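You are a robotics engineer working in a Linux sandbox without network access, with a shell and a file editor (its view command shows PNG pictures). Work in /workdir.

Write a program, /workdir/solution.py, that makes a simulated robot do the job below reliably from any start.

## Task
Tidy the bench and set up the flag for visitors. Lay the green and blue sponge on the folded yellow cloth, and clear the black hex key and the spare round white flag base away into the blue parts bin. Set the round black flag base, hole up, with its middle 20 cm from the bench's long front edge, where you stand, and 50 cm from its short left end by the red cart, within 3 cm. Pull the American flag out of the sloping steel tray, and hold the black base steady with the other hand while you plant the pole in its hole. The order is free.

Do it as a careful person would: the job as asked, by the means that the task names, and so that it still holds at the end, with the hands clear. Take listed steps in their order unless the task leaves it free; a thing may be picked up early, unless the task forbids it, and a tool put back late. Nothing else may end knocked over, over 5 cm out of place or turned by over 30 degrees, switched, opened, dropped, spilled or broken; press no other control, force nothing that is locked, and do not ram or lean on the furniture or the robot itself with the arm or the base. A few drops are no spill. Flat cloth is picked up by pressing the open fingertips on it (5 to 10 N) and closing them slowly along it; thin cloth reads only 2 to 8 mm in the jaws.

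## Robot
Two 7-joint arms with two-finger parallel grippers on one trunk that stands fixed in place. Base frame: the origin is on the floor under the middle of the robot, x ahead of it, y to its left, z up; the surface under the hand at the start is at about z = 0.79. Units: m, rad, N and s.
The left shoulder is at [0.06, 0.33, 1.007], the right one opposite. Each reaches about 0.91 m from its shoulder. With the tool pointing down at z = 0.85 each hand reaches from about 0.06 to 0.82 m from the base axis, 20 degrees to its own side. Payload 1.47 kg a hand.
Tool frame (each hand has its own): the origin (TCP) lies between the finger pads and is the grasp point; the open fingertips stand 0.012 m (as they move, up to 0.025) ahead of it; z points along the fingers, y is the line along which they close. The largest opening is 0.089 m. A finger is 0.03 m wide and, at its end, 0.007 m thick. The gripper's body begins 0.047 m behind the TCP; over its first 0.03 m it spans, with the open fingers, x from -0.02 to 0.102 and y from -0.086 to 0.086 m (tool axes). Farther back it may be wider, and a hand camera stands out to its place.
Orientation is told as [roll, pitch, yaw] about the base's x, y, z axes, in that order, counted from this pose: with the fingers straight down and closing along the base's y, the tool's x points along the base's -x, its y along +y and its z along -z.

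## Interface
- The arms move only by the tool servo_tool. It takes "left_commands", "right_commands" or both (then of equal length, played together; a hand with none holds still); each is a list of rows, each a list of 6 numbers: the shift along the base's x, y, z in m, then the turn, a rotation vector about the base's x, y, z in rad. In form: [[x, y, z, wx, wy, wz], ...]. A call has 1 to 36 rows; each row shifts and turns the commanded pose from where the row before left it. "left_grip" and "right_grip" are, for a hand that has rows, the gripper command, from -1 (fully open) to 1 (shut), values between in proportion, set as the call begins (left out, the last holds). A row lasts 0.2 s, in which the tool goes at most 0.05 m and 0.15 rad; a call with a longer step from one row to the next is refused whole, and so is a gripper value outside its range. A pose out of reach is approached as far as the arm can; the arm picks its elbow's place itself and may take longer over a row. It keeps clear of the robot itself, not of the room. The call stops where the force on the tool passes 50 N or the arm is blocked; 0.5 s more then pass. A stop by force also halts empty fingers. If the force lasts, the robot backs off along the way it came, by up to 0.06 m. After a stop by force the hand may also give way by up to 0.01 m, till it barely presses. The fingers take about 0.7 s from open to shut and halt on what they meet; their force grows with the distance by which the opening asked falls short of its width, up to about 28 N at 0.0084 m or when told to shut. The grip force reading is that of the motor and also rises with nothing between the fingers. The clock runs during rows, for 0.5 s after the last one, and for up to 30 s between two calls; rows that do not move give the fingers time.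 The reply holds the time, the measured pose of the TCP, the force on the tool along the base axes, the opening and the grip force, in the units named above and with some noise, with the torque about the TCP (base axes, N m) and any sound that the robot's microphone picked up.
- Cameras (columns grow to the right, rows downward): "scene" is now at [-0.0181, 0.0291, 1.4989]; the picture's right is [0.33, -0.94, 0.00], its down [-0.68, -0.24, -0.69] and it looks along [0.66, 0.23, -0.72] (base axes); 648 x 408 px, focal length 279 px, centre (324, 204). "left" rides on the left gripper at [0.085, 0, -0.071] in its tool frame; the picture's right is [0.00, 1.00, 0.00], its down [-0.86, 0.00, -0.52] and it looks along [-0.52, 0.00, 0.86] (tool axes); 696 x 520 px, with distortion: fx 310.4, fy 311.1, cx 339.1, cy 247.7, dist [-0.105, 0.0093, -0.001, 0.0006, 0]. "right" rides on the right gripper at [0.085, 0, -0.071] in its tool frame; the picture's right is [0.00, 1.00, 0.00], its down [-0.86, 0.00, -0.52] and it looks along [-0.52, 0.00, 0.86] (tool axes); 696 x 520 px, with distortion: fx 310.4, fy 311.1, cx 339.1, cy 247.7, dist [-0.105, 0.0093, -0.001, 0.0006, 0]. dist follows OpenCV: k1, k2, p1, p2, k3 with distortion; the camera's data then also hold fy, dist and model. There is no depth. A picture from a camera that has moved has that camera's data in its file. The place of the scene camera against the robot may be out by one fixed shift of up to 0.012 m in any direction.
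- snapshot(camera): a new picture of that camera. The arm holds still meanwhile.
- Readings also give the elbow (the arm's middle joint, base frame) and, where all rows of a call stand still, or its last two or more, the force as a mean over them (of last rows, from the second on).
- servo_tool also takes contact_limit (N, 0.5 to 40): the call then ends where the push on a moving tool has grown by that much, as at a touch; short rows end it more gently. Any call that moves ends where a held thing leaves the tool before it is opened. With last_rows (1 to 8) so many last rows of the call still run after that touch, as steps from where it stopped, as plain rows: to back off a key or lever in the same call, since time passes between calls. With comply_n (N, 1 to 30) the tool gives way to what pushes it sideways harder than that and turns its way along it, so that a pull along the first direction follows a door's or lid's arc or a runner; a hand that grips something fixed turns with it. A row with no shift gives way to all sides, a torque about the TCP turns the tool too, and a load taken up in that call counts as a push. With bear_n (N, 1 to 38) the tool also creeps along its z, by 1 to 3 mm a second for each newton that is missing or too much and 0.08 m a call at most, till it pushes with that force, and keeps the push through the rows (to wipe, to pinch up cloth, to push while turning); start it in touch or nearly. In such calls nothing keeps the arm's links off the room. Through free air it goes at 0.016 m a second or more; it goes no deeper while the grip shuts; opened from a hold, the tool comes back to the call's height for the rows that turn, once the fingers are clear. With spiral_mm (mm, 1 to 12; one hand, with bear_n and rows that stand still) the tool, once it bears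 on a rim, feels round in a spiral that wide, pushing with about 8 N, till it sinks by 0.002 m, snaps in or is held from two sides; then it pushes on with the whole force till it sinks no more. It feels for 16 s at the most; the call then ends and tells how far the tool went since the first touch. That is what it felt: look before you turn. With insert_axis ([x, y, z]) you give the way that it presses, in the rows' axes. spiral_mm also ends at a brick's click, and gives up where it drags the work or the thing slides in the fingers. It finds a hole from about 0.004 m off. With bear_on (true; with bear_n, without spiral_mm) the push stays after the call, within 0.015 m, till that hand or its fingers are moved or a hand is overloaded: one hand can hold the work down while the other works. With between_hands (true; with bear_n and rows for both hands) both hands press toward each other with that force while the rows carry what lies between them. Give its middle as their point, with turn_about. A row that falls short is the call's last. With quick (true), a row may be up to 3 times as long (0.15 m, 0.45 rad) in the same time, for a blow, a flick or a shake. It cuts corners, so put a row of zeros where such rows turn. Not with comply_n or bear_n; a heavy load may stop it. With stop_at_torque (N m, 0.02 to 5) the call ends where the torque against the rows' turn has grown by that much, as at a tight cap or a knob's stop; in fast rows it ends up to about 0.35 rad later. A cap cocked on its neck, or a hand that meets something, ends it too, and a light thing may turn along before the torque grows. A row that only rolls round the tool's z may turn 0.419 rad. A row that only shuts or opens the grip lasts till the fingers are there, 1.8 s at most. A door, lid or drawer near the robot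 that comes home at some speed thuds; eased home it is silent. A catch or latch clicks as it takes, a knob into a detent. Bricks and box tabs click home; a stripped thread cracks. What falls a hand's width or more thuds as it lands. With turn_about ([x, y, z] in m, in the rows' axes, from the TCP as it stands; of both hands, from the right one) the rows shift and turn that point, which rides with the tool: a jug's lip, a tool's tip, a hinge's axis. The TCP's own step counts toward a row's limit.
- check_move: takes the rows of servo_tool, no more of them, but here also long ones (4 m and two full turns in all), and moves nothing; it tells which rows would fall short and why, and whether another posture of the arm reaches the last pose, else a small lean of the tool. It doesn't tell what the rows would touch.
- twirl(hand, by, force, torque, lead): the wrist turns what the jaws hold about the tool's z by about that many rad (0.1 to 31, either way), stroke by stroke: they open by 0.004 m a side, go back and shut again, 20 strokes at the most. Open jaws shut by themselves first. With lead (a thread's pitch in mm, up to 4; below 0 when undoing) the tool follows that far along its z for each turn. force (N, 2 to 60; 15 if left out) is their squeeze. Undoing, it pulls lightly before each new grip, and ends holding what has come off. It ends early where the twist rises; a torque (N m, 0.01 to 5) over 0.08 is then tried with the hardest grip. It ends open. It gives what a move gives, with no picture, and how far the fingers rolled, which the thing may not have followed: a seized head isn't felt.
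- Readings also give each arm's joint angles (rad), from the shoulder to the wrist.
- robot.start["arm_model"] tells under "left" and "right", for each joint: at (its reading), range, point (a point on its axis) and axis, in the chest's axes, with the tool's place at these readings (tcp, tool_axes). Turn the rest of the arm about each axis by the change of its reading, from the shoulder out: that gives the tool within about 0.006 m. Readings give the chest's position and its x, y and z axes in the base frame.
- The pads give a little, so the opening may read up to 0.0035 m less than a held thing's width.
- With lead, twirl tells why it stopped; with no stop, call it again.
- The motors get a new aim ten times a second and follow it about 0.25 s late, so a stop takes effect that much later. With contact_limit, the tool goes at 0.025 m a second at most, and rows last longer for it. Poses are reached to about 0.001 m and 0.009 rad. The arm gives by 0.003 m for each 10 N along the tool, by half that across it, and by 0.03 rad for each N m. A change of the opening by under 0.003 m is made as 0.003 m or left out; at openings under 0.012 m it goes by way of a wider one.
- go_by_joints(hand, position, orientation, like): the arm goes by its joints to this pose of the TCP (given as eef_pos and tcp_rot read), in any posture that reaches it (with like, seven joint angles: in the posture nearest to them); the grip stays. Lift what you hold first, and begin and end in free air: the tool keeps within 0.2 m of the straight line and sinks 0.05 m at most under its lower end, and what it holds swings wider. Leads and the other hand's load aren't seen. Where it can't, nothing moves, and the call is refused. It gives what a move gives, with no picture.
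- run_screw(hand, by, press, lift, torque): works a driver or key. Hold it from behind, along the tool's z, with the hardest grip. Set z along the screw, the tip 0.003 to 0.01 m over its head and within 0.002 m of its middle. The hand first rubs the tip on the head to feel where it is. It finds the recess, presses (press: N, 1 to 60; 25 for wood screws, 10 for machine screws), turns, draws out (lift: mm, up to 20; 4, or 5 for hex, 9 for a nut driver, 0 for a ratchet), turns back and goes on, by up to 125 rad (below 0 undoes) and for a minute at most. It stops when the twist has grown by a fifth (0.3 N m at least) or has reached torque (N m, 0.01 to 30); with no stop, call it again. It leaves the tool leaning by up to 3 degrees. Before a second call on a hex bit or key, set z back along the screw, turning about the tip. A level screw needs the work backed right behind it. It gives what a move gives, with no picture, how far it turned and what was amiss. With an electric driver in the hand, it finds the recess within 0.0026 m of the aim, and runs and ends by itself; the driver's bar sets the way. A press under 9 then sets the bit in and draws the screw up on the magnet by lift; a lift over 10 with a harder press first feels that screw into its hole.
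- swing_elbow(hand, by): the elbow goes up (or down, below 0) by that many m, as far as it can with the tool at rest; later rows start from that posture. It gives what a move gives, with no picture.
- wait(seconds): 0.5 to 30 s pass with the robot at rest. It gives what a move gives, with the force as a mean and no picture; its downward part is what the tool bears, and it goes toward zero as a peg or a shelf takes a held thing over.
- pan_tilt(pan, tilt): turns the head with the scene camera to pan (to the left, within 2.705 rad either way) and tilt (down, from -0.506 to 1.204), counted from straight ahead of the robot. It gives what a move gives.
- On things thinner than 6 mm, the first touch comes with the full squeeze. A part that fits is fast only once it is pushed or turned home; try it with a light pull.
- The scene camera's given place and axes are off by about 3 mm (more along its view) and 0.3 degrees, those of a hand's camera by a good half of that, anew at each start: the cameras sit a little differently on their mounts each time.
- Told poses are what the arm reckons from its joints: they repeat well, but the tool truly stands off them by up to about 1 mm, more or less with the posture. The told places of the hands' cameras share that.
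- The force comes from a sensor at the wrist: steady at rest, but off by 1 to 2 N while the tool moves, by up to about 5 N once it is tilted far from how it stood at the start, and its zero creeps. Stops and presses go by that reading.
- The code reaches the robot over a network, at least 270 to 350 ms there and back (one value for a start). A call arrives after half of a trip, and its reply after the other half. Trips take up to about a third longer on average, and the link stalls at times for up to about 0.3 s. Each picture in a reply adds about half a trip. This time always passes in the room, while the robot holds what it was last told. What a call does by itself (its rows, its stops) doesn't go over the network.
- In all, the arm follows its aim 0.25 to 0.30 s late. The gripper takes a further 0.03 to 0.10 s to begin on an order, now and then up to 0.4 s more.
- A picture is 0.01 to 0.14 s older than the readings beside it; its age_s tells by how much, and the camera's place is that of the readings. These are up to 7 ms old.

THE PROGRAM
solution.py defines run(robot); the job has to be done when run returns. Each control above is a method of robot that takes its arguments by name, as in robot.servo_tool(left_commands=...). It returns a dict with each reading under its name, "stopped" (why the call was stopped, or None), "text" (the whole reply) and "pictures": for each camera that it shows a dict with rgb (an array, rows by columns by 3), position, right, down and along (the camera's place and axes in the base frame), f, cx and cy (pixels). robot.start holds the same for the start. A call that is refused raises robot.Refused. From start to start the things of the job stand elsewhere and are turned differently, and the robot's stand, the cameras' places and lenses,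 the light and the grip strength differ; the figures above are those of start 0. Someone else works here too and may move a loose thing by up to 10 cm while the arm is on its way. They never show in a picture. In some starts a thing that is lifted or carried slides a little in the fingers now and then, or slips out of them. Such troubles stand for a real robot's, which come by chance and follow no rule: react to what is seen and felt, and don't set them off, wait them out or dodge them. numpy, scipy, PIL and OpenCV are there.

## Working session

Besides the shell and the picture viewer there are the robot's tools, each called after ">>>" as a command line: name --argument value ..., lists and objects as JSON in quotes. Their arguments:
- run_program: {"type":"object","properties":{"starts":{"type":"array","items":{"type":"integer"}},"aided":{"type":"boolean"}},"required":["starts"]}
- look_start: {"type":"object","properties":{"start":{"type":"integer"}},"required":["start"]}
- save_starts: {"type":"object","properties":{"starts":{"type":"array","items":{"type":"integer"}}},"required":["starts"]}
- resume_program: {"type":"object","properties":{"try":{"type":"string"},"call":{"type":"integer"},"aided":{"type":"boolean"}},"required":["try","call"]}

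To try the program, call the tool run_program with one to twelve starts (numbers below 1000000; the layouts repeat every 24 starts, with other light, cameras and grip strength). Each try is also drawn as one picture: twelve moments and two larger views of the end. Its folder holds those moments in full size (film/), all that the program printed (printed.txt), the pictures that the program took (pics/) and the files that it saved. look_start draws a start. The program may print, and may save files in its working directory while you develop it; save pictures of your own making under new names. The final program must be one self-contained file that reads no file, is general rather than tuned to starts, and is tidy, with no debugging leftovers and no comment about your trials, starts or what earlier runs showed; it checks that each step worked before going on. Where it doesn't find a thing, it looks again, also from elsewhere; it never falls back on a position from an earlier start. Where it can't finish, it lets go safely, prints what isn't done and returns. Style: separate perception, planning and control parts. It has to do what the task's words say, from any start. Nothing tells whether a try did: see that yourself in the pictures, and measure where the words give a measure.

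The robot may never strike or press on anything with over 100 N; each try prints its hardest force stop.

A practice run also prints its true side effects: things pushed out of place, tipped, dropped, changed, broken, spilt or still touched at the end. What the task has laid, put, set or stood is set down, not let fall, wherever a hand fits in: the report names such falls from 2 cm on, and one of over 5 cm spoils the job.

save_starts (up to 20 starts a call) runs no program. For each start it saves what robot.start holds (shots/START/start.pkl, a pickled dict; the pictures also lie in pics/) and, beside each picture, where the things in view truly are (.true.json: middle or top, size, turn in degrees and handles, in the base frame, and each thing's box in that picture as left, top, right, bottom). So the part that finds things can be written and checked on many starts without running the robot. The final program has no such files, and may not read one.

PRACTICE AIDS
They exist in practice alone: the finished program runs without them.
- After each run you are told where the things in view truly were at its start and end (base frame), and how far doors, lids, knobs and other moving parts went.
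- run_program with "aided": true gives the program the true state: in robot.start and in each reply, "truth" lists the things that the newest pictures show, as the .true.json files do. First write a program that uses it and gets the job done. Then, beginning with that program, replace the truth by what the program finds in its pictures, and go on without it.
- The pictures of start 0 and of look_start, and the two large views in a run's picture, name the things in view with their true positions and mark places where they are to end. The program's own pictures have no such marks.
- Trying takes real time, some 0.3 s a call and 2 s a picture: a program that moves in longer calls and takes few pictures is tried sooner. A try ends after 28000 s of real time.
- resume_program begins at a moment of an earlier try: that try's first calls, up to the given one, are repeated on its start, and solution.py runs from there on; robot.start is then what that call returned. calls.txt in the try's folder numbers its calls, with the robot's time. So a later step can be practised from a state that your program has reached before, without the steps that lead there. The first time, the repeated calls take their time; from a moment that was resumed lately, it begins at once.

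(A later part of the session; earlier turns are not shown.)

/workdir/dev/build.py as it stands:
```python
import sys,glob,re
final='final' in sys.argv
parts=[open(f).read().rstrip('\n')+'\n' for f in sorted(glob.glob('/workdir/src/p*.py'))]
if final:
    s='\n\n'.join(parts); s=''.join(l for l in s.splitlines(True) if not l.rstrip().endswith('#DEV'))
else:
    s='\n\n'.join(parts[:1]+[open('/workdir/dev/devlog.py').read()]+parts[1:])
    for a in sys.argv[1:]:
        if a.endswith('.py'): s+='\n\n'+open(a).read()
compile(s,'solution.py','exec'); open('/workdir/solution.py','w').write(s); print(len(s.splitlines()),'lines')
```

>>> resume_program --try "044_start107" --call 105 --aided true

```text
start 107: the program ran to its end; ended at 446 s after 73 calls; force stops 0; side effects: none; picture: runs/060_start107/film.png
truly, at the start (base frame, m): sponge middle [0.572, -0.157, 0.806]; folded cleaning cloth middle [0.4, 0.344, 0.8], turned 58.0 degrees; flag desk stand middle [0.562, 0.082, 0.806], turned 74.0 degrees; demo bench top [0.64, -0.21, 0.79], turned -90.0 degrees; small american flag middle [0.728, 0.232, 1.081], turned 124.0 degrees; black stand's hole top [0.562, 0.082, 0.797], turned 74.0 degrees; flag desk stand middle [0.607, 0.329, 0.806], turned 50.0 degrees; parts bin middle [0.318, -0.091, 0.822], turned 37.0 degrees; hex key middle [0.662, 0.03, 0.792], turned -61.0 degrees
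truly, at the end (base frame, m): sponge middle [0.399, 0.334, 0.826]; folded cleaning cloth middle [0.399, 0.341, 0.8], turned 58.0 degrees; flag desk stand middle [0.461, -0.018, 0.806], turned 40.0 degrees; demo bench top [0.64, -0.21, 0.79], turned -90.0 degrees; small american flag middle [0.466, -0.02, 0.937], turned 72.0 degrees; black stand's hole top [0.461, -0.018, 0.797], turned 40.0 degrees; flag desk stand middle [0.325, -0.093, 0.822], turned -68.0 degrees; parts bin middle [0.318, -0.091, 0.822], turned 37.0 degrees; small checkered flag middle [0.584, -0.827, 0.937], turned 90.0 degrees; flag cloth middle [0.626, -0.808, 0.968], its own corners [[0.585, -0.823, 0.949], [0.66, -0.785, 0.889], [0.667, -0.873, 0.94], [0.588, -0.82, 1.05]], 37% lying open
truly, parts that move: kitchen scale tare button slides from 0 (shut) to 2 (open) mm: -0 at the start, -0 to -0 on the way, -0 at the end
{'pull': 0.06, 'out': 0.07, 'dir': 0}
{}
```

```bash
cd /workdir; python3 dev/build.py
```

```text
2728 lines
```

>>> run_program --starts '[288,289,290,291,292,293,294,295,296,297,298,100]' --aided true

```text
start 288: the program ran to its end; ended at 350 s after 149 calls; force stops 0; side effects: none; picture: runs/061_start288/film.png
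truly, at the start (base frame, m): sponge middle [0.713, 0.174, 0.806]; folded cleaning cloth middle [0.478, 0.298, 0.8], turned -106.0 degrees; flag desk stand middle [0.668, 0.011, 0.806], turned 26.0 degrees; demo bench top [0.69, -0.16, 0.79], turned -90.0 degrees; small american flag middle [0.778, 0.282, 1.081], turned 124.0 degrees; black stand's hole top [0.668, 0.011, 0.797], turned 26.0 degrees; flag desk stand middle [0.651, 0.325, 0.806], turned -115.0 degrees; parts bin middle [0.361, 0.103, 0.822], turned -3.0 degrees; hex key middle [0.622, 0.125, 0.792], turned 82.0 degrees; nut middle [0.382, 0.082, 0.798], turned 87.0 degrees; locating pin middle [0.648, -0.197, 0.845], turned -90.0 degrees; bolt middle [0.346, 0.104, 0.803], turned 87.0 degrees
truly, at the end (base frame, m): sponge middle [0.481, 0.297, 0.826]; folded cleaning cloth middle [0.478, 0.298, 0.8], turned -106.0 degrees; flag desk stand middle [0.509, 0.021, 0.806], turned 4.0 degrees; demo bench top [0.69, -0.16, 0.79], turned -90.0 degrees; small american flag middle [0.513, 0.021, 0.937], turned 48.0 degrees; black stand's hole top [0.509, 0.021, 0.797], turned 4.0 degrees; flag desk stand middle [0.367, 0.1, 0.821], turned -158.0 degrees; parts bin middle [0.361, 0.103, 0.822], turned -3.0 degrees; hex key middle [0.344, 0.095, 0.796], turned 87.0 degrees
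truly, parts that move: kitchen scale tare button slides from 0 (shut) to 2 (open) mm: -0 at the start, -0 to -0 on the way, -0 at the end
The bench is tidy and the flag stands.

start 289: the program ran to its end; ended at 352 s after 148 calls; force stops 0; side effects: none; picture: runs/061_start289/film.png
truly, at the start (base frame, m): sponge middle [0.764, 0.03, 0.806]; folded cleaning cloth middle [0.442, 0.288, 0.8], turned 21.0 degrees; flag desk stand middle [0.644, -0.125, 0.806], turned 175.0 degrees; demo bench top [0.69, -0.26, 0.79], turned -90.0 degrees; small american flag middle [0.778, 0.182, 1.081], turned 124.0 degrees; black stand's hole top [0.644, -0.125, 0.797], turned 175.0 degrees; flag desk stand middle [0.661, 0.286, 0.806], turned -117.0 degrees; parts bin middle [0.378, -0.139, 0.822], turned 100.0 degrees; hex key middle [0.502, 0.089, 0.792], turned 34.0 degrees; bolt middle [0.381, -0.154, 0.803], turned -170.0 degrees; nut middle [0.394, -0.114, 0.798], turned -170.0 degrees; washer middle [0.349, -0.122, 0.795], turned -170.0 degrees
truly, at the end (base frame, m): sponge middle [0.443, 0.288, 0.826]; folded cleaning cloth middle [0.442, 0.288, 0.8], turned 21.0 degrees; flag desk stand middle [0.519, -0.074, 0.806], turned -162.0 degrees; demo bench top [0.69, -0.26, 0.79], turned -90.0 degrees; small american flag middle [0.523, -0.072, 0.937], turned 78.0 degrees; black stand's hole top [0.519, -0.074, 0.797], turned -162.0 degrees; flag desk stand middle [0.386, -0.134, 0.822], turned 176.0 degrees; parts bin middle [0.378, -0.139, 0.822], turned 100.0 degrees; hex key middle [0.384, -0.122, 0.796], turned 10.0 degrees
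truly, parts that move: kitchen scale tare button slides from 0 (shut) to 2 (open) mm: -0 at the start, -0 to -0 on the way, -0 at the end
The bench is tidy and the flag stands.

start 290: the program ran to its end; ended at 354 s after 157 calls; force stops 0; side effects: none; picture: runs/061_start290/film.png
truly, at the start (base frame, m): sponge middle [0.746, 0.301, 0.806]; folded cleaning cloth middle [0.396, 0.611, 0.8], turned -44.0 degrees; flag desk stand middle [0.514, 0.139, 0.806], turned 177.0 degrees; demo bench top [0.59, 0.04, 0.79], turned -90.0 degrees; small american flag middle [0.678, 0.482, 1.081], turned 124.0 degrees; black stand's hole top [0.514, 0.139, 0.797], turned 177.0 degrees; flag desk stand middle [0.542, 0.59, 0.806], turned 16.0 degrees; parts bin middle [0.298, 0.402, 0.822], turned 107.0 degrees; hex key middle [0.539, 0.44, 0.792], turned 49.0 degrees; locating pin middle [0.548, 0.018, 0.845], turned -90.0 degrees; locating pin middle [0.548, 0.0, 0.845], turned -90.0 degrees; locating pin middle [0.548, -0.018, 0.845], turned -90.0 degrees; locating pin middle [0.548, -0.036, 0.845], turned -90.0 degrees
truly, at the end (base frame, m): sponge middle [0.397, 0.61, 0.826]; folded cleaning cloth middle [0.396, 0.611, 0.8], turned -44.0 degrees; flag desk stand middle [0.417, 0.225, 0.806], turned -162.0 degrees; demo bench top [0.59, 0.04, 0.79], turned -90.0 degrees; small american flag middle [0.421, 0.226, 0.937], turned 78.0 degrees; black stand's hole top [0.417, 0.225, 0.797], turned -162.0 degrees; flag desk stand middle [0.317, 0.413, 0.824], turned 48.0 degrees; parts bin middle [0.298, 0.402, 0.822], turned 107.0 degrees; hex key middle [0.306, 0.389, 0.796], turned -163.0 degrees; small checkered flag middle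 [0.534, -0.577, 0.937], turned 90.0 degrees; flag cloth middle [0.576, -0.558, 0.968], its own corners [[0.535, -0.573, 0.949], [0.609, -0.535, 0.889], [0.616, -0.623, 0.94], [0.538, -0.57, 1.05]], 37% lying open; washer middle [0.268, 0.416, 0.795], turned -163.0 degrees; bolt middle [0.302, 0.388, 0.803], turned -163.0 degrees; flag cloth middle [0.466, 0.239, 0.969], its own corners [[0.423, 0.23, 0.949], [0.506, 0.26, 0.892], [0.504, 0.171, 0.942], [0.426, 0.231, 1.05]], 40% lying open; flag desk stand middle [0.53, -0.58, 0.806], turned -90.0 degrees
truly, parts that move: kitchen scale tare button slides from 0 (shut) to 2 (open) mm: -0 at the start, -0 to -0 on the way, -0 at the end
The bench is tidy and the flag stands.

start 291: the program ran to its end; ended at 400 s after 177 calls; force stops 0; side effects: none; picture: runs/061_start291/film.png
truly, at the start (base frame, m): sponge middle [0.727, 0.075, 0.806]; folded cleaning cloth middle [0.376, 0.312, 0.8], turned 99.0 degrees; flag desk stand middle [0.659, -0.134, 0.806], turned -98.0 degrees; demo bench top [0.69, -0.26, 0.79], turned -90.0 degrees; small american flag middle [0.778, 0.182, 1.081], turned 124.0 degrees; black stand's hole top [0.659, -0.134, 0.797], turned -98.0 degrees; flag desk stand middle [0.634, 0.204, 0.806], turned 108.0 degrees; parts bin middle [0.381, -0.134, 0.822], turned -100.0 degrees; hex key middle [0.446, 0.13, 0.792], turned 1.0 degrees
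truly, at the end (base frame, m): sponge middle [0.376, 0.306, 0.826]; folded cleaning cloth middle [0.377, 0.312, 0.8], turned 98.0 degrees; flag desk stand middle [0.515, -0.075, 0.806], turned -68.0 degrees; demo bench top [0.69, -0.26, 0.79], turned -90.0 degrees; small american flag middle [0.517, -0.069, 0.937], turned 89.0 degrees; black stand's hole top [0.515, -0.075, 0.797], turned -68.0 degrees; flag desk stand middle [0.382, -0.145, 0.82], turned 110.0 degrees; parts bin middle [0.381, -0.134, 0.822], turned -100.0 degrees; hex key middle [0.381, -0.125, 0.796], turned -10.0 degrees
truly, parts that move: kitchen scale tare button slides from 0 (shut) to 2 (open) mm: -0 at the start, -0 to -0 on the way, -0 at the end
The bench is tidy and the flag stands.

start 292: the program ran to its end; ended at 352 s after 156 calls; force stops 0; side effects: none; picture: runs/061_start292/film.png
truly, at the start (base frame, m): sponge middle [0.759, 0.254, 0.806]; folded cleaning cloth middle [0.435, 0.469, 0.8], turned 15.0 degrees; flag desk stand middle [0.668, 0.124, 0.806], turned 108.0 degrees; demo bench top [0.74, -0.01, 0.79], turned -90.0 degrees; small american flag middle [0.828, 0.432, 1.081], turned 124.0 degrees; black stand's hole top [0.668, 0.124, 0.797], turned 108.0 degrees; flag desk stand middle [0.659, 0.533, 0.806], turned -128.0 degrees; parts bin middle [0.433, 0.309, 0.822], turned 91.0 degrees; hex key middle [0.628, 0.398, 0.792], turned 97.0 degrees
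truly, at the end (base frame, m): sponge middle [0.43, 0.469, 0.826]; folded cleaning cloth middle [0.435, 0.469, 0.8], turned 15.0 degrees; flag desk stand middle [0.566, 0.175, 0.806], turned 88.0 degrees; demo bench top [0.74, -0.01, 0.79], turned -90.0 degrees; small american flag middle [0.57, 0.179, 0.937], turned 84.0 degrees; black stand's hole top [0.566, 0.175, 0.797], turned 88.0 degrees; flag desk stand middle [0.442, 0.312, 0.822], turned -119.0 degrees; parts bin middle [0.433, 0.309, 0.822], turned 91.0 degrees; hex key middle [0.443, 0.322, 0.796], turned 1.0 degrees; small checkered flag middle [0.684, -0.627, 0.937], turned 90.0 degrees; flag cloth middle [0.726, -0.608, 0.968], its own corners [[0.685, -0.623, 0.949], [0.759, -0.585, 0.889], [0.766, -0.673, 0.94], [0.688, -0.62, 1.05]], 37% lying open; washer middle [0.408, 0.33, 0.795], turned -179.0 degrees
The bench is tidy and the flag stands.

start 293: the program ran to its end; ended at 390 s after 168 calls; force stops 0; side effects: none; picture: runs/061_start293/film.png
truly, at the start (base frame, m): sponge middle [0.801, 0.194, 0.806]; folded cleaning cloth middle [0.32, 0.571, 0.8], turned -135.0 degrees; flag desk stand middle [0.615, 0.18, 0.806], turned -90.0 degrees; demo bench top [0.64, -0.01, 0.79], turned -90.0 degrees; small american flag middle [0.728, 0.432, 1.081], turned 124.0 degrees; black stand's hole top [0.615, 0.18, 0.797], turned -90.0 degrees; flag desk stand middle [0.585, 0.483, 0.806], turned 170.0 degrees; parts bin middle [0.338, 0.239, 0.822], turned 159.0 degrees; hex key middle [0.475, 0.512, 0.792], turned -124.0 degrees; small checkered flag middle [0.584, -0.627, 0.937], turned 90.0 degrees; flag cloth middle [0.626, -0.608, 0.968], its own corners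 [[0.585, -0.623, 0.949], [0.659, -0.585, 0.889], [0.666, -0.673, 0.94], [0.588, -0.62, 1.05]], 37% lying open
truly, at the end (base frame, m): sponge middle [0.322, 0.567, 0.826]; folded cleaning cloth middle [0.32, 0.571, 0.8], turned -135.0 degrees; flag desk stand middle [0.464, 0.181, 0.806], turned -123.0 degrees; demo bench top [0.64, -0.01, 0.79], turned -90.0 degrees; small american flag middle [0.465, 0.185, 0.937], turned 122.0 degrees; black stand's hole top [0.464, 0.181, 0.797], turned -123.0 degrees; flag desk stand middle [0.333, 0.24, 0.82], turned 86.0 degrees; parts bin middle [0.338, 0.239, 0.822], turned 159.0 degrees; hex key middle [0.352, 0.233, 0.796], turned -110.0 degrees; small checkered flag middle [0.584, -0.627, 0.937], turned 90.0 degrees; flag cloth middle [0.626, -0.608, 0.968], its own corners [[0.585, -0.623, 0.949], [0.659, -0.585, 0.889], [0.666, -0.673, 0.94], [0.588, -0.62, 1.05]], 37% lying open; flag cloth middle [0.487, 0.226, 0.968], its own corners [[0.463, 0.189, 0.949], [0.5, 0.266, 0.891], [0.562, 0.204, 0.943], [0.464, 0.193, 1.05]], 38% lying open; flag desk stand middle [0.58, -0.63, 0.806], turned -90.0 degrees
truly, parts that move: kitchen scale tare button slides from 0 (shut) to 2 (open) mm: -0 at the start, -0 to -0 on the way, -0 at the end
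The bench is tidy and the flag stands.

start 294: the program ran to its end; ended at 339 s after 145 calls; force stops 0; side effects: none; picture: runs/061_start294/film.png
truly, at the start (base frame, m): sponge middle [0.605, 0.168, 0.806]; folded cleaning cloth middle [0.459, 0.422, 0.8], turned -150.0 degrees; flag desk stand middle [0.636, 0.053, 0.806], turned 107.0 degrees; demo bench top [0.69, -0.16, 0.79], turned -90.0 degrees; small american flag middle [0.778, 0.282, 1.081], turned 124.0 degrees; black stand's hole top [0.636, 0.053, 0.797], turned 107.0 degrees; flag desk stand middle [0.664, 0.318, 0.806], turned -55.0 degrees; parts bin middle [0.374, 0.156, 0.822], turned 143.0 degrees; hex key middle [0.512, 0.24, 0.792], turned -91.0 degrees; nut middle [0.368, 0.185, 0.798], turned -127.0 degrees; washer middle [0.341, 0.149, 0.795], turned -127.0 degrees; bolt middle [0.386, 0.147, 0.803], turned -127.0 degrees
truly, at the end (base frame, m): sponge middle [0.461, 0.422, 0.826]; folded cleaning cloth middle [0.459, 0.422, 0.8], turned -150.0 degrees; flag desk stand middle [0.514, 0.033, 0.806], turned 113.0 degrees; demo bench top [0.69, -0.16, 0.79], turned -90.0 degrees; small american flag middle [0.516, 0.039, 0.937], turned 107.0 degrees; black stand's hole top [0.514, 0.033, 0.797], turned 113.0 degrees; flag desk stand middle [0.374, 0.156, 0.821], turned -69.0 degrees; parts bin middle [0.374, 0.156, 0.822], turned 143.0 degrees; hex key middle [0.386, 0.147, 0.796], turned -129.0 degrees; flag cloth middle [0.676, -0.758, 0.968], its own corners [[0.635, -0.773, 0.949], [0.709, -0.735, 0.889], [0.716, -0.823, 0.94], [0.638, -0.77, 1.05]], 37% lying open
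The bench is tidy and the flag stands.

start 295: the program ran to its end; ended at 422 s after 189 calls; force stops 0; side effects: none; picture: runs/061_start295/film.png
truly, at the start (base frame, m): sponge middle [0.519, -0.001, 0.806]; folded cleaning cloth middle [0.401, 0.459, 0.8], turned 130.0 degrees; flag desk stand middle [0.693, -0.032, 0.806], turned -90.0 degrees; demo bench top [0.69, -0.16, 0.79], turned -90.0 degrees; small american flag middle [0.778, 0.282, 1.081], turned 124.0 degrees; black stand's hole top [0.693, -0.032, 0.797], turned -90.0 degrees; flag desk stand middle [0.682, 0.376, 0.806], turned 116.0 degrees; parts bin middle [0.368, 0.019, 0.822], turned 11.0 degrees; hex key middle [0.403, 0.304, 0.792], turned 95.0 degrees; bolt middle [0.353, 0.016, 0.803], turned 101.0 degrees; nut middle [0.394, 0.004, 0.798], turned 101.0 degrees; washer middle [0.385, 0.048, 0.795], turned 101.0 degrees
truly, at the end (base frame, m): sponge middle [0.393, 0.455, 0.826]; folded cleaning cloth middle [0.401, 0.459, 0.8], turned 130.0 degrees; flag desk stand middle [0.515, 0.026, 0.806], turned -109.0 degrees; demo bench top [0.69, -0.16, 0.79], turned -90.0 degrees; small american flag middle [0.519, 0.025, 0.937], turned 51.0 degrees; black stand's hole top [0.515, 0.026, 0.797], turned -109.0 degrees; flag desk stand middle [0.365, 0.013, 0.822], turned -1.0 degrees; parts bin middle [0.368, 0.019, 0.822], turned 11.0 degrees; hex key middle [0.351, 0.017, 0.796], turned 100.0 degrees
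truly, parts that move: kitchen scale tare button slides from 0 (shut) to 2 (open) mm: -0 at the start, -0 to -0 on the way, -0 at the end
With the black base: the left hand lost what it held.
The bench is tidy and the flag stands.

start 296: the program ran to its end; ended at 380 s after 161 calls; force stops 0; side effects: none; picture: runs/061_start296/film.png
truly, at the start (base frame, m): sponge middle [0.772, -0.124, 0.806]; folded cleaning cloth middle [0.381, 0.254, 0.8], turned 37.0 degrees; flag desk stand middle [0.64, -0.162, 0.806], turned -66.0 degrees; demo bench top [0.69, -0.26, 0.79], turned -90.0 degrees; small american flag middle [0.778, 0.182, 1.081], turned 124.0 degrees; black stand's hole top [0.64, -0.162, 0.797], turned -66.0 degrees; flag desk stand middle [0.639, 0.269, 0.806], turned 9.0 degrees; parts bin middle [0.376, -0.089, 0.822], turned 8.0 degrees; hex key middle [0.718, 0.137, 0.792], turned 162.0 degrees; bolt middle [0.361, -0.091, 0.803], turned 98.0 degrees; nut middle [0.4, -0.106, 0.798], turned 98.0 degrees; washer middle [0.394, -0.061, 0.795], turned 98.0 degrees
truly, at the end (base frame, m): sponge middle [0.383, 0.257, 0.826]; folded cleaning cloth middle [0.381, 0.254, 0.8], turned 37.0 degrees; flag desk stand middle [0.516, -0.068, 0.806], turned -75.0 degrees; demo bench top [0.69, -0.26, 0.79], turned -90.0 degrees; small american flag middle [0.519, -0.063, 0.937], turned 79.0 degrees; black stand's hole top [0.516, -0.068, 0.797], turned -75.0 degrees; flag desk stand middle [0.382, -0.09, 0.821], turned -82.0 degrees; parts bin middle [0.376, -0.089, 0.822], turned 8.0 degrees; hex key middle [0.362, -0.089, 0.796], turned 97.0 degrees
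truly, parts that move: kitchen scale tare button slides from 0 (shut) to 2 (open) mm: -0 at the start, -0 to -0 on the way, -0 at the end; button slides from 0 (shut) to 2 (open) mm: -0 at the start, -0 to -0 on the way, -0 at the end
The bench is tidy and the flag stands.

start 297: the program ran to its end; ended at 430 s after 179 calls; force stops 0; side effects: none; picture: runs/061_start297/film.png
truly, at the start (base frame, m): sponge middle [0.783, 0.025, 0.806]; folded cleaning cloth middle [0.533, 0.395, 0.8], turned -147.0 degrees; flag desk stand middle [0.613, -0.084, 0.806], turned -87.0 degrees; demo bench top [0.64, -0.21, 0.79], turned -90.0 degrees; small american flag middle [0.728, 0.232, 1.081], turned 124.0 degrees; black stand's hole top [0.613, -0.084, 0.797], turned -87.0 degrees; flag desk stand middle [0.58, 0.252, 0.806], turned -90.0 degrees; parts bin middle [0.354, -0.173, 0.822], turned -63.0 degrees; hex key middle [0.37, 0.24, 0.792], turned 73.0 degrees; bolt middle [0.347, -0.16, 0.803], turned 27.0 degrees
truly, at the end (base frame, m): sponge middle [0.534, 0.391, 0.826]; folded cleaning cloth middle [0.535, 0.392, 0.8], turned -149.0 degrees; flag desk stand middle [0.466, -0.023, 0.806], turned -78.0 degrees; demo bench top [0.64, -0.21, 0.79], turned -90.0 degrees; small american flag middle [0.469, -0.019, 0.937], turned 88.0 degrees; black stand's hole top [0.466, -0.023, 0.797], turned -78.0 degrees; flag desk stand middle [0.353, -0.179, 0.821], turned -152.0 degrees; parts bin middle [0.354, -0.173, 0.822], turned -63.0 degrees; hex key middle [0.345, -0.164, 0.796], turned 27.0 degrees
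truly, parts that move: kitchen scale tare button slides from 0 (shut) to 2 (open) mm: -0 at the start, -0 to -0 on the way, -0 at the end; button slides from 0 (shut) to 2 (open) mm: -0 at the start, -0 to -0 on the way, -0 at the end
With the white base: the left hand lost what it held.
The bench is tidy and the flag stands.

start 298: the program ran to its end; ended at 389 s after 161 calls; force stops 0; side effects: none; picture: runs/061_start298/film.png
truly, at the start (base frame, m): sponge middle [0.811, 0.125, 0.806]; folded cleaning cloth middle [0.52, 0.355, 0.8], turned -28.0 degrees; flag desk stand middle [0.747, -0.161, 0.806], turned -82.0 degrees; demo bench top [0.79, -0.26, 0.79], turned -90.0 degrees; small american flag middle [0.878, 0.182, 1.081], turned 124.0 degrees; black stand's hole top [0.747, -0.161, 0.797], turned -82.0 degrees; flag desk stand middle [0.784, 0.282, 0.806], turned 85.0 degrees; parts bin middle [0.505, -0.05, 0.822], turned -4.0 degrees; hex key middle [0.637, 0.077, 0.792], turned -90.0 degrees; bolt middle [0.49, -0.049, 0.803], turned 86.0 degrees; nut middle [0.525, -0.072, 0.798], turned 86.0 degrees; washer middle [0.529, -0.027, 0.795], turned 86.0 degrees
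truly, at the end (base frame, m): sponge middle [0.521, 0.353, 0.826]; folded cleaning cloth middle [0.52, 0.355, 0.8], turned -28.0 degrees; flag desk stand middle [0.613, -0.071, 0.806], turned 24.0 degrees; demo bench top [0.79, -0.26, 0.79], turned -90.0 degrees; small american flag middle [0.616, -0.067, 0.937], turned 109.0 degrees; black stand's hole top [0.613, -0.071, 0.797], turned 24.0 degrees; flag desk stand middle [0.507, -0.056, 0.822], turned 68.0 degrees; parts bin middle [0.505, -0.05, 0.822], turned -4.0 degrees; hex key middle [0.521, -0.06, 0.796], turned -95.0 degrees
truly, parts that move: button slides from 0 (shut) to 2 (open) mm: -0 at the start, -0 to -0 on the way, -0 at the end; kitchen scale tare button slides from 0 (shut) to 2 (open) mm: -0 at the start, -0 to -0 on the way, -0 at the end
The bench is tidy and the flag stands.

start 100: the program ran to its end; ended at 335 s after 153 calls; force stops 0; side effects: none; picture: runs/061_start100/film.png
truly, at the start (base frame, m): sponge middle [0.759, 0.254, 0.806]; folded cleaning cloth middle [0.435, 0.469, 0.8], turned 15.0 degrees; flag desk stand middle [0.668, 0.124, 0.806], turned 108.0 degrees; demo bench top [0.74, -0.01, 0.79], turned -90.0 degrees; small american flag middle [0.828, 0.432, 1.081], turned 124.0 degrees; black stand's hole top [0.668, 0.124, 0.797], turned 108.0 degrees; flag desk stand middle [0.659, 0.533, 0.806], turned -128.0 degrees; parts bin middle [0.433, 0.309, 0.822], turned 91.0 degrees; hex key middle [0.628, 0.398, 0.792], turned 97.0 degrees
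truly, at the end (base frame, m): sponge middle [0.434, 0.464, 0.826]; folded cleaning cloth middle [0.435, 0.469, 0.8], turned 15.0 degrees; flag desk stand middle [0.568, 0.173, 0.806], turned 106.0 degrees; demo bench top [0.74, -0.01, 0.79], turned -90.0 degrees; small american flag middle [0.572, 0.173, 0.937], turned 88.0 degrees; black stand's hole top [0.568, 0.173, 0.797], turned 106.0 degrees; flag desk stand middle [0.437, 0.316, 0.821], turned 160.0 degrees; parts bin middle [0.433, 0.309, 0.822], turned 91.0 degrees; hex key middle [0.44, 0.322, 0.796], turned 0.0 degrees; small checkered flag middle [0.684, -0.627, 0.937], turned 90.0 degrees; flag cloth middle [0.726, -0.608, 0.968], its own corners [[0.685, -0.623, 0.949], [0.759, -0.585, 0.889], [0.766, -0.673, 0.94], [0.688, -0.62, 1.05]], 37% lying open; washer middle [0.408, 0.33, 0.795], turned -179.0 degrees
truly, parts that move: kitchen scale tare button slides from 0 (shut) to 2 (open) mm: -0 at the start, -0 to -0 on the way, -0 at the end
The bench is tidy and the flag stands.
```

```bash
cd /workdir; python3 dev/sum.py 061 | cut -c1-220 | head -80
```

```text
===== 100
[  3]sponge/l 0.81; [ 12]sponge low/l 0.27; dn 0.006; [ 26]key/l 0.06; [ 36]key low/l 2.93; dn 0.0037; [ 48]ERR key 33.5 3.7; [ 48]black/l 0.0; [ 56]black low/l 0.12; dn -0.0001; [ 65]white/l 0.0; [ 74]white low/l 0.98; 
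  !![153] PRINT The bench is tidy and the flag stands.

===== 288
[  2]sponge/l 0.76; [ 11]sponge low/l 0.2; dn 0.0066; [ 23]key/l 0.05; [ 33]key low/l 2.96; dn -0.0056; [ 45]no key; [ 45]black/l 0.3; [ 51]rate black 0.5565846; [ 53]black low/l 0.19; dn -0.0002; [ 63]white/l 0.05; [ 70
  !![148] PRINT The bench is tidy and the flag stands.

===== 289
[  2]sponge/l 0.81; [ 11]sponge low/l 0.3; dn 0.0066; [ 25]key/l 0.03; [ 35]key low/l 2.85; dn -0.0072; [ 47]ERR key 23.1 6.8; [ 47]black/r 0.0; [ 57]black low/r 0.1; dn 0.0003; [ 66]white/l 0.31; [ 75]white low/l 1.04; 
  !![148] PRINT The bench is tidy and the flag stands.

===== 290
[  3]sponge/l 0.92; [ 12]sponge low/l 0.25; dn 0.006; [ 26]key/l 0.08; [ 36]key low/l 3.2; dn -0.0062; [ 50]black/l 0.0; [ 58]black low/l 0.09; dn -0.0002; [ 67]white/l 0.3; [ 76]white low/l 1.11; dn 0.0089; [ 93]pole/l 
  !![157] PRINT The bench is tidy and the flag stands.

===== 291
[  0]ERR cloth -0.7 -7.9; [  2]sponge/l 3.63; [ 11]sponge low/l 0.32; dn 0.0083; [ 25]key/l 0.02; [ 31]rate key -0.21434908; [ 33]no key; [ 35]key/l 0.03; [ 45]key low/l 2.75; dn -0.0066; [ 56]no key; [ 56]black/r 0.0; [
  !![177] PRINT The bench is tidy and the flag stands.

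===== 292
[  3]sponge/l 0.81; [ 12]sponge low/l 0.28; dn 0.006; [ 26]key/l 0.06; [ 36]key low/l 2.9; dn 0.0039; [ 48]black/l 0.0; [ 56]black low/l 0.12; dn -0.0002; [ 65]white/l 0.01; [ 72]rate white 0.7139947; [ 74]white low/l 0.
  !![156] PRINT The bench is tidy and the flag stands.

===== 293
[  0]no scale; [  0]ERR sponge 2.7 8.6; [  0]no key; [  5]no scale; [  5]no key; [  8]no scale; [  8]sponge/l 0.56; [ 17]sponge low/l 0.4; dn 0.0054; [ 34]key/l 0.02; [ 40]rate key -0.29167625; [ 42]key/l 0.17; [ 52]key 
  !![168] PRINT The bench is tidy and the flag stands.

===== 294
[  2]sponge/l 0.03; [ 10]sponge low/l 0.15; dn 0.0043; [ 22]key/l 0.26; [ 32]key low/l 2.66; dn -0.0069; [ 43]black/l 0.0; [ 51]black low/l 0.19; dn -0.0001; [ 60]white/l 0.16; [ 67]rate white 0.7; [ 69]white low/l 0.99;
  !![145] PRINT The bench is tidy and the flag stands.

===== 295
[  0]no block; [  0]no white; [  4]no white; [  7]sponge/l 0.37; [ 15]sponge low/l 0.16; dn 0.0043; [ 30]key/l 0.05; [ 36]rate key 0.739658927; [ 40]key low/l 3.01; dn -0.0068; [ 52]black/l 0.36; [ 61]black low/l 0.23; 
  !![ 64]    servo l  p [0.5284 0.STOP stopped in row 5 (left hand): the held thing left the tool; the commanded pose is now the measured one
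; 
  !![ 64] PRINT With the black base: the left hand lost what it held.
; [ 68]black/l 0.1; [ 74]rate black 0.4545454; [ 76]black low/l 0.14; dn 0.0; [ 84]white/l 0.43; [ 91]rate white 0.6891641; [ 93]white low/l 1.13; dn 0.0064; [112]pole/l 0.89; [119]steady/r 0.66; [119]plant/l 1.99; [119]
  !![188] PRINT The bench is tidy and the flag stands.

===== 296
[  0]no key; [  4]no key; [  7]sponge/r 0.96; [ 17]sponge low/r 0.22; dn 0.0074; [ 33]key/l 0.9; [ 45]key low/l 4.62; dn -0.0062; [ 59]ERR key 2.2 -25.2; [ 59]black/r 0.0; [ 69]black low/r 0.08; dn -0.0001; [ 79]white/l 
  !![161] PRINT The bench is tidy and the flag stands.

===== 297
[  2]sponge/l 2.6; [ 11]sponge low/l 0.32; dn 0.0057; [ 25]key/l 0.06; [ 33]rate key 0.012216675; [ 35]key/l 0.06; [ 45]key low/l 2.94; dn -0.0065; [ 59]ERR key -11.3 -6.7; [ 59]black/r 0.0; [ 69]black low/r 0.1; dn 0.00
  !![ 91]    servo l  p [0.5244 0.STOP stopped in row 6 (left hand): the held thing left the tool; the commanded pose is now the measured one
; 
  !![ 91] PRINT With the white base: the left hand lost what it held.
; [ 95]white/l 0.25; [101]rate white 0.7093156; [103]white low/l 0.94; dn 0.0129; [123]pole/l 0.75; [130]steady/r 0.38; [130]plant/l 1.75; taps 3 depth 24; 
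  !![179] PRINT The bench is tidy and the flag stands.

===== 298
[  0]no block; [  4]no block; [  7]no block; [  7]sponge/l 1.59; [ 15]sponge low/l 0.27; dn 0.0073; [ 28]key/l 0.06; [ 34]rate key -0.33115000; [ 36]key/l 0.06; [ 46]key low/l 2.87; dn -0.0056; [ 57]black/r 0.31; [ 65]ra
  !![161] PRINT The bench is tidy and the flag stands.
```

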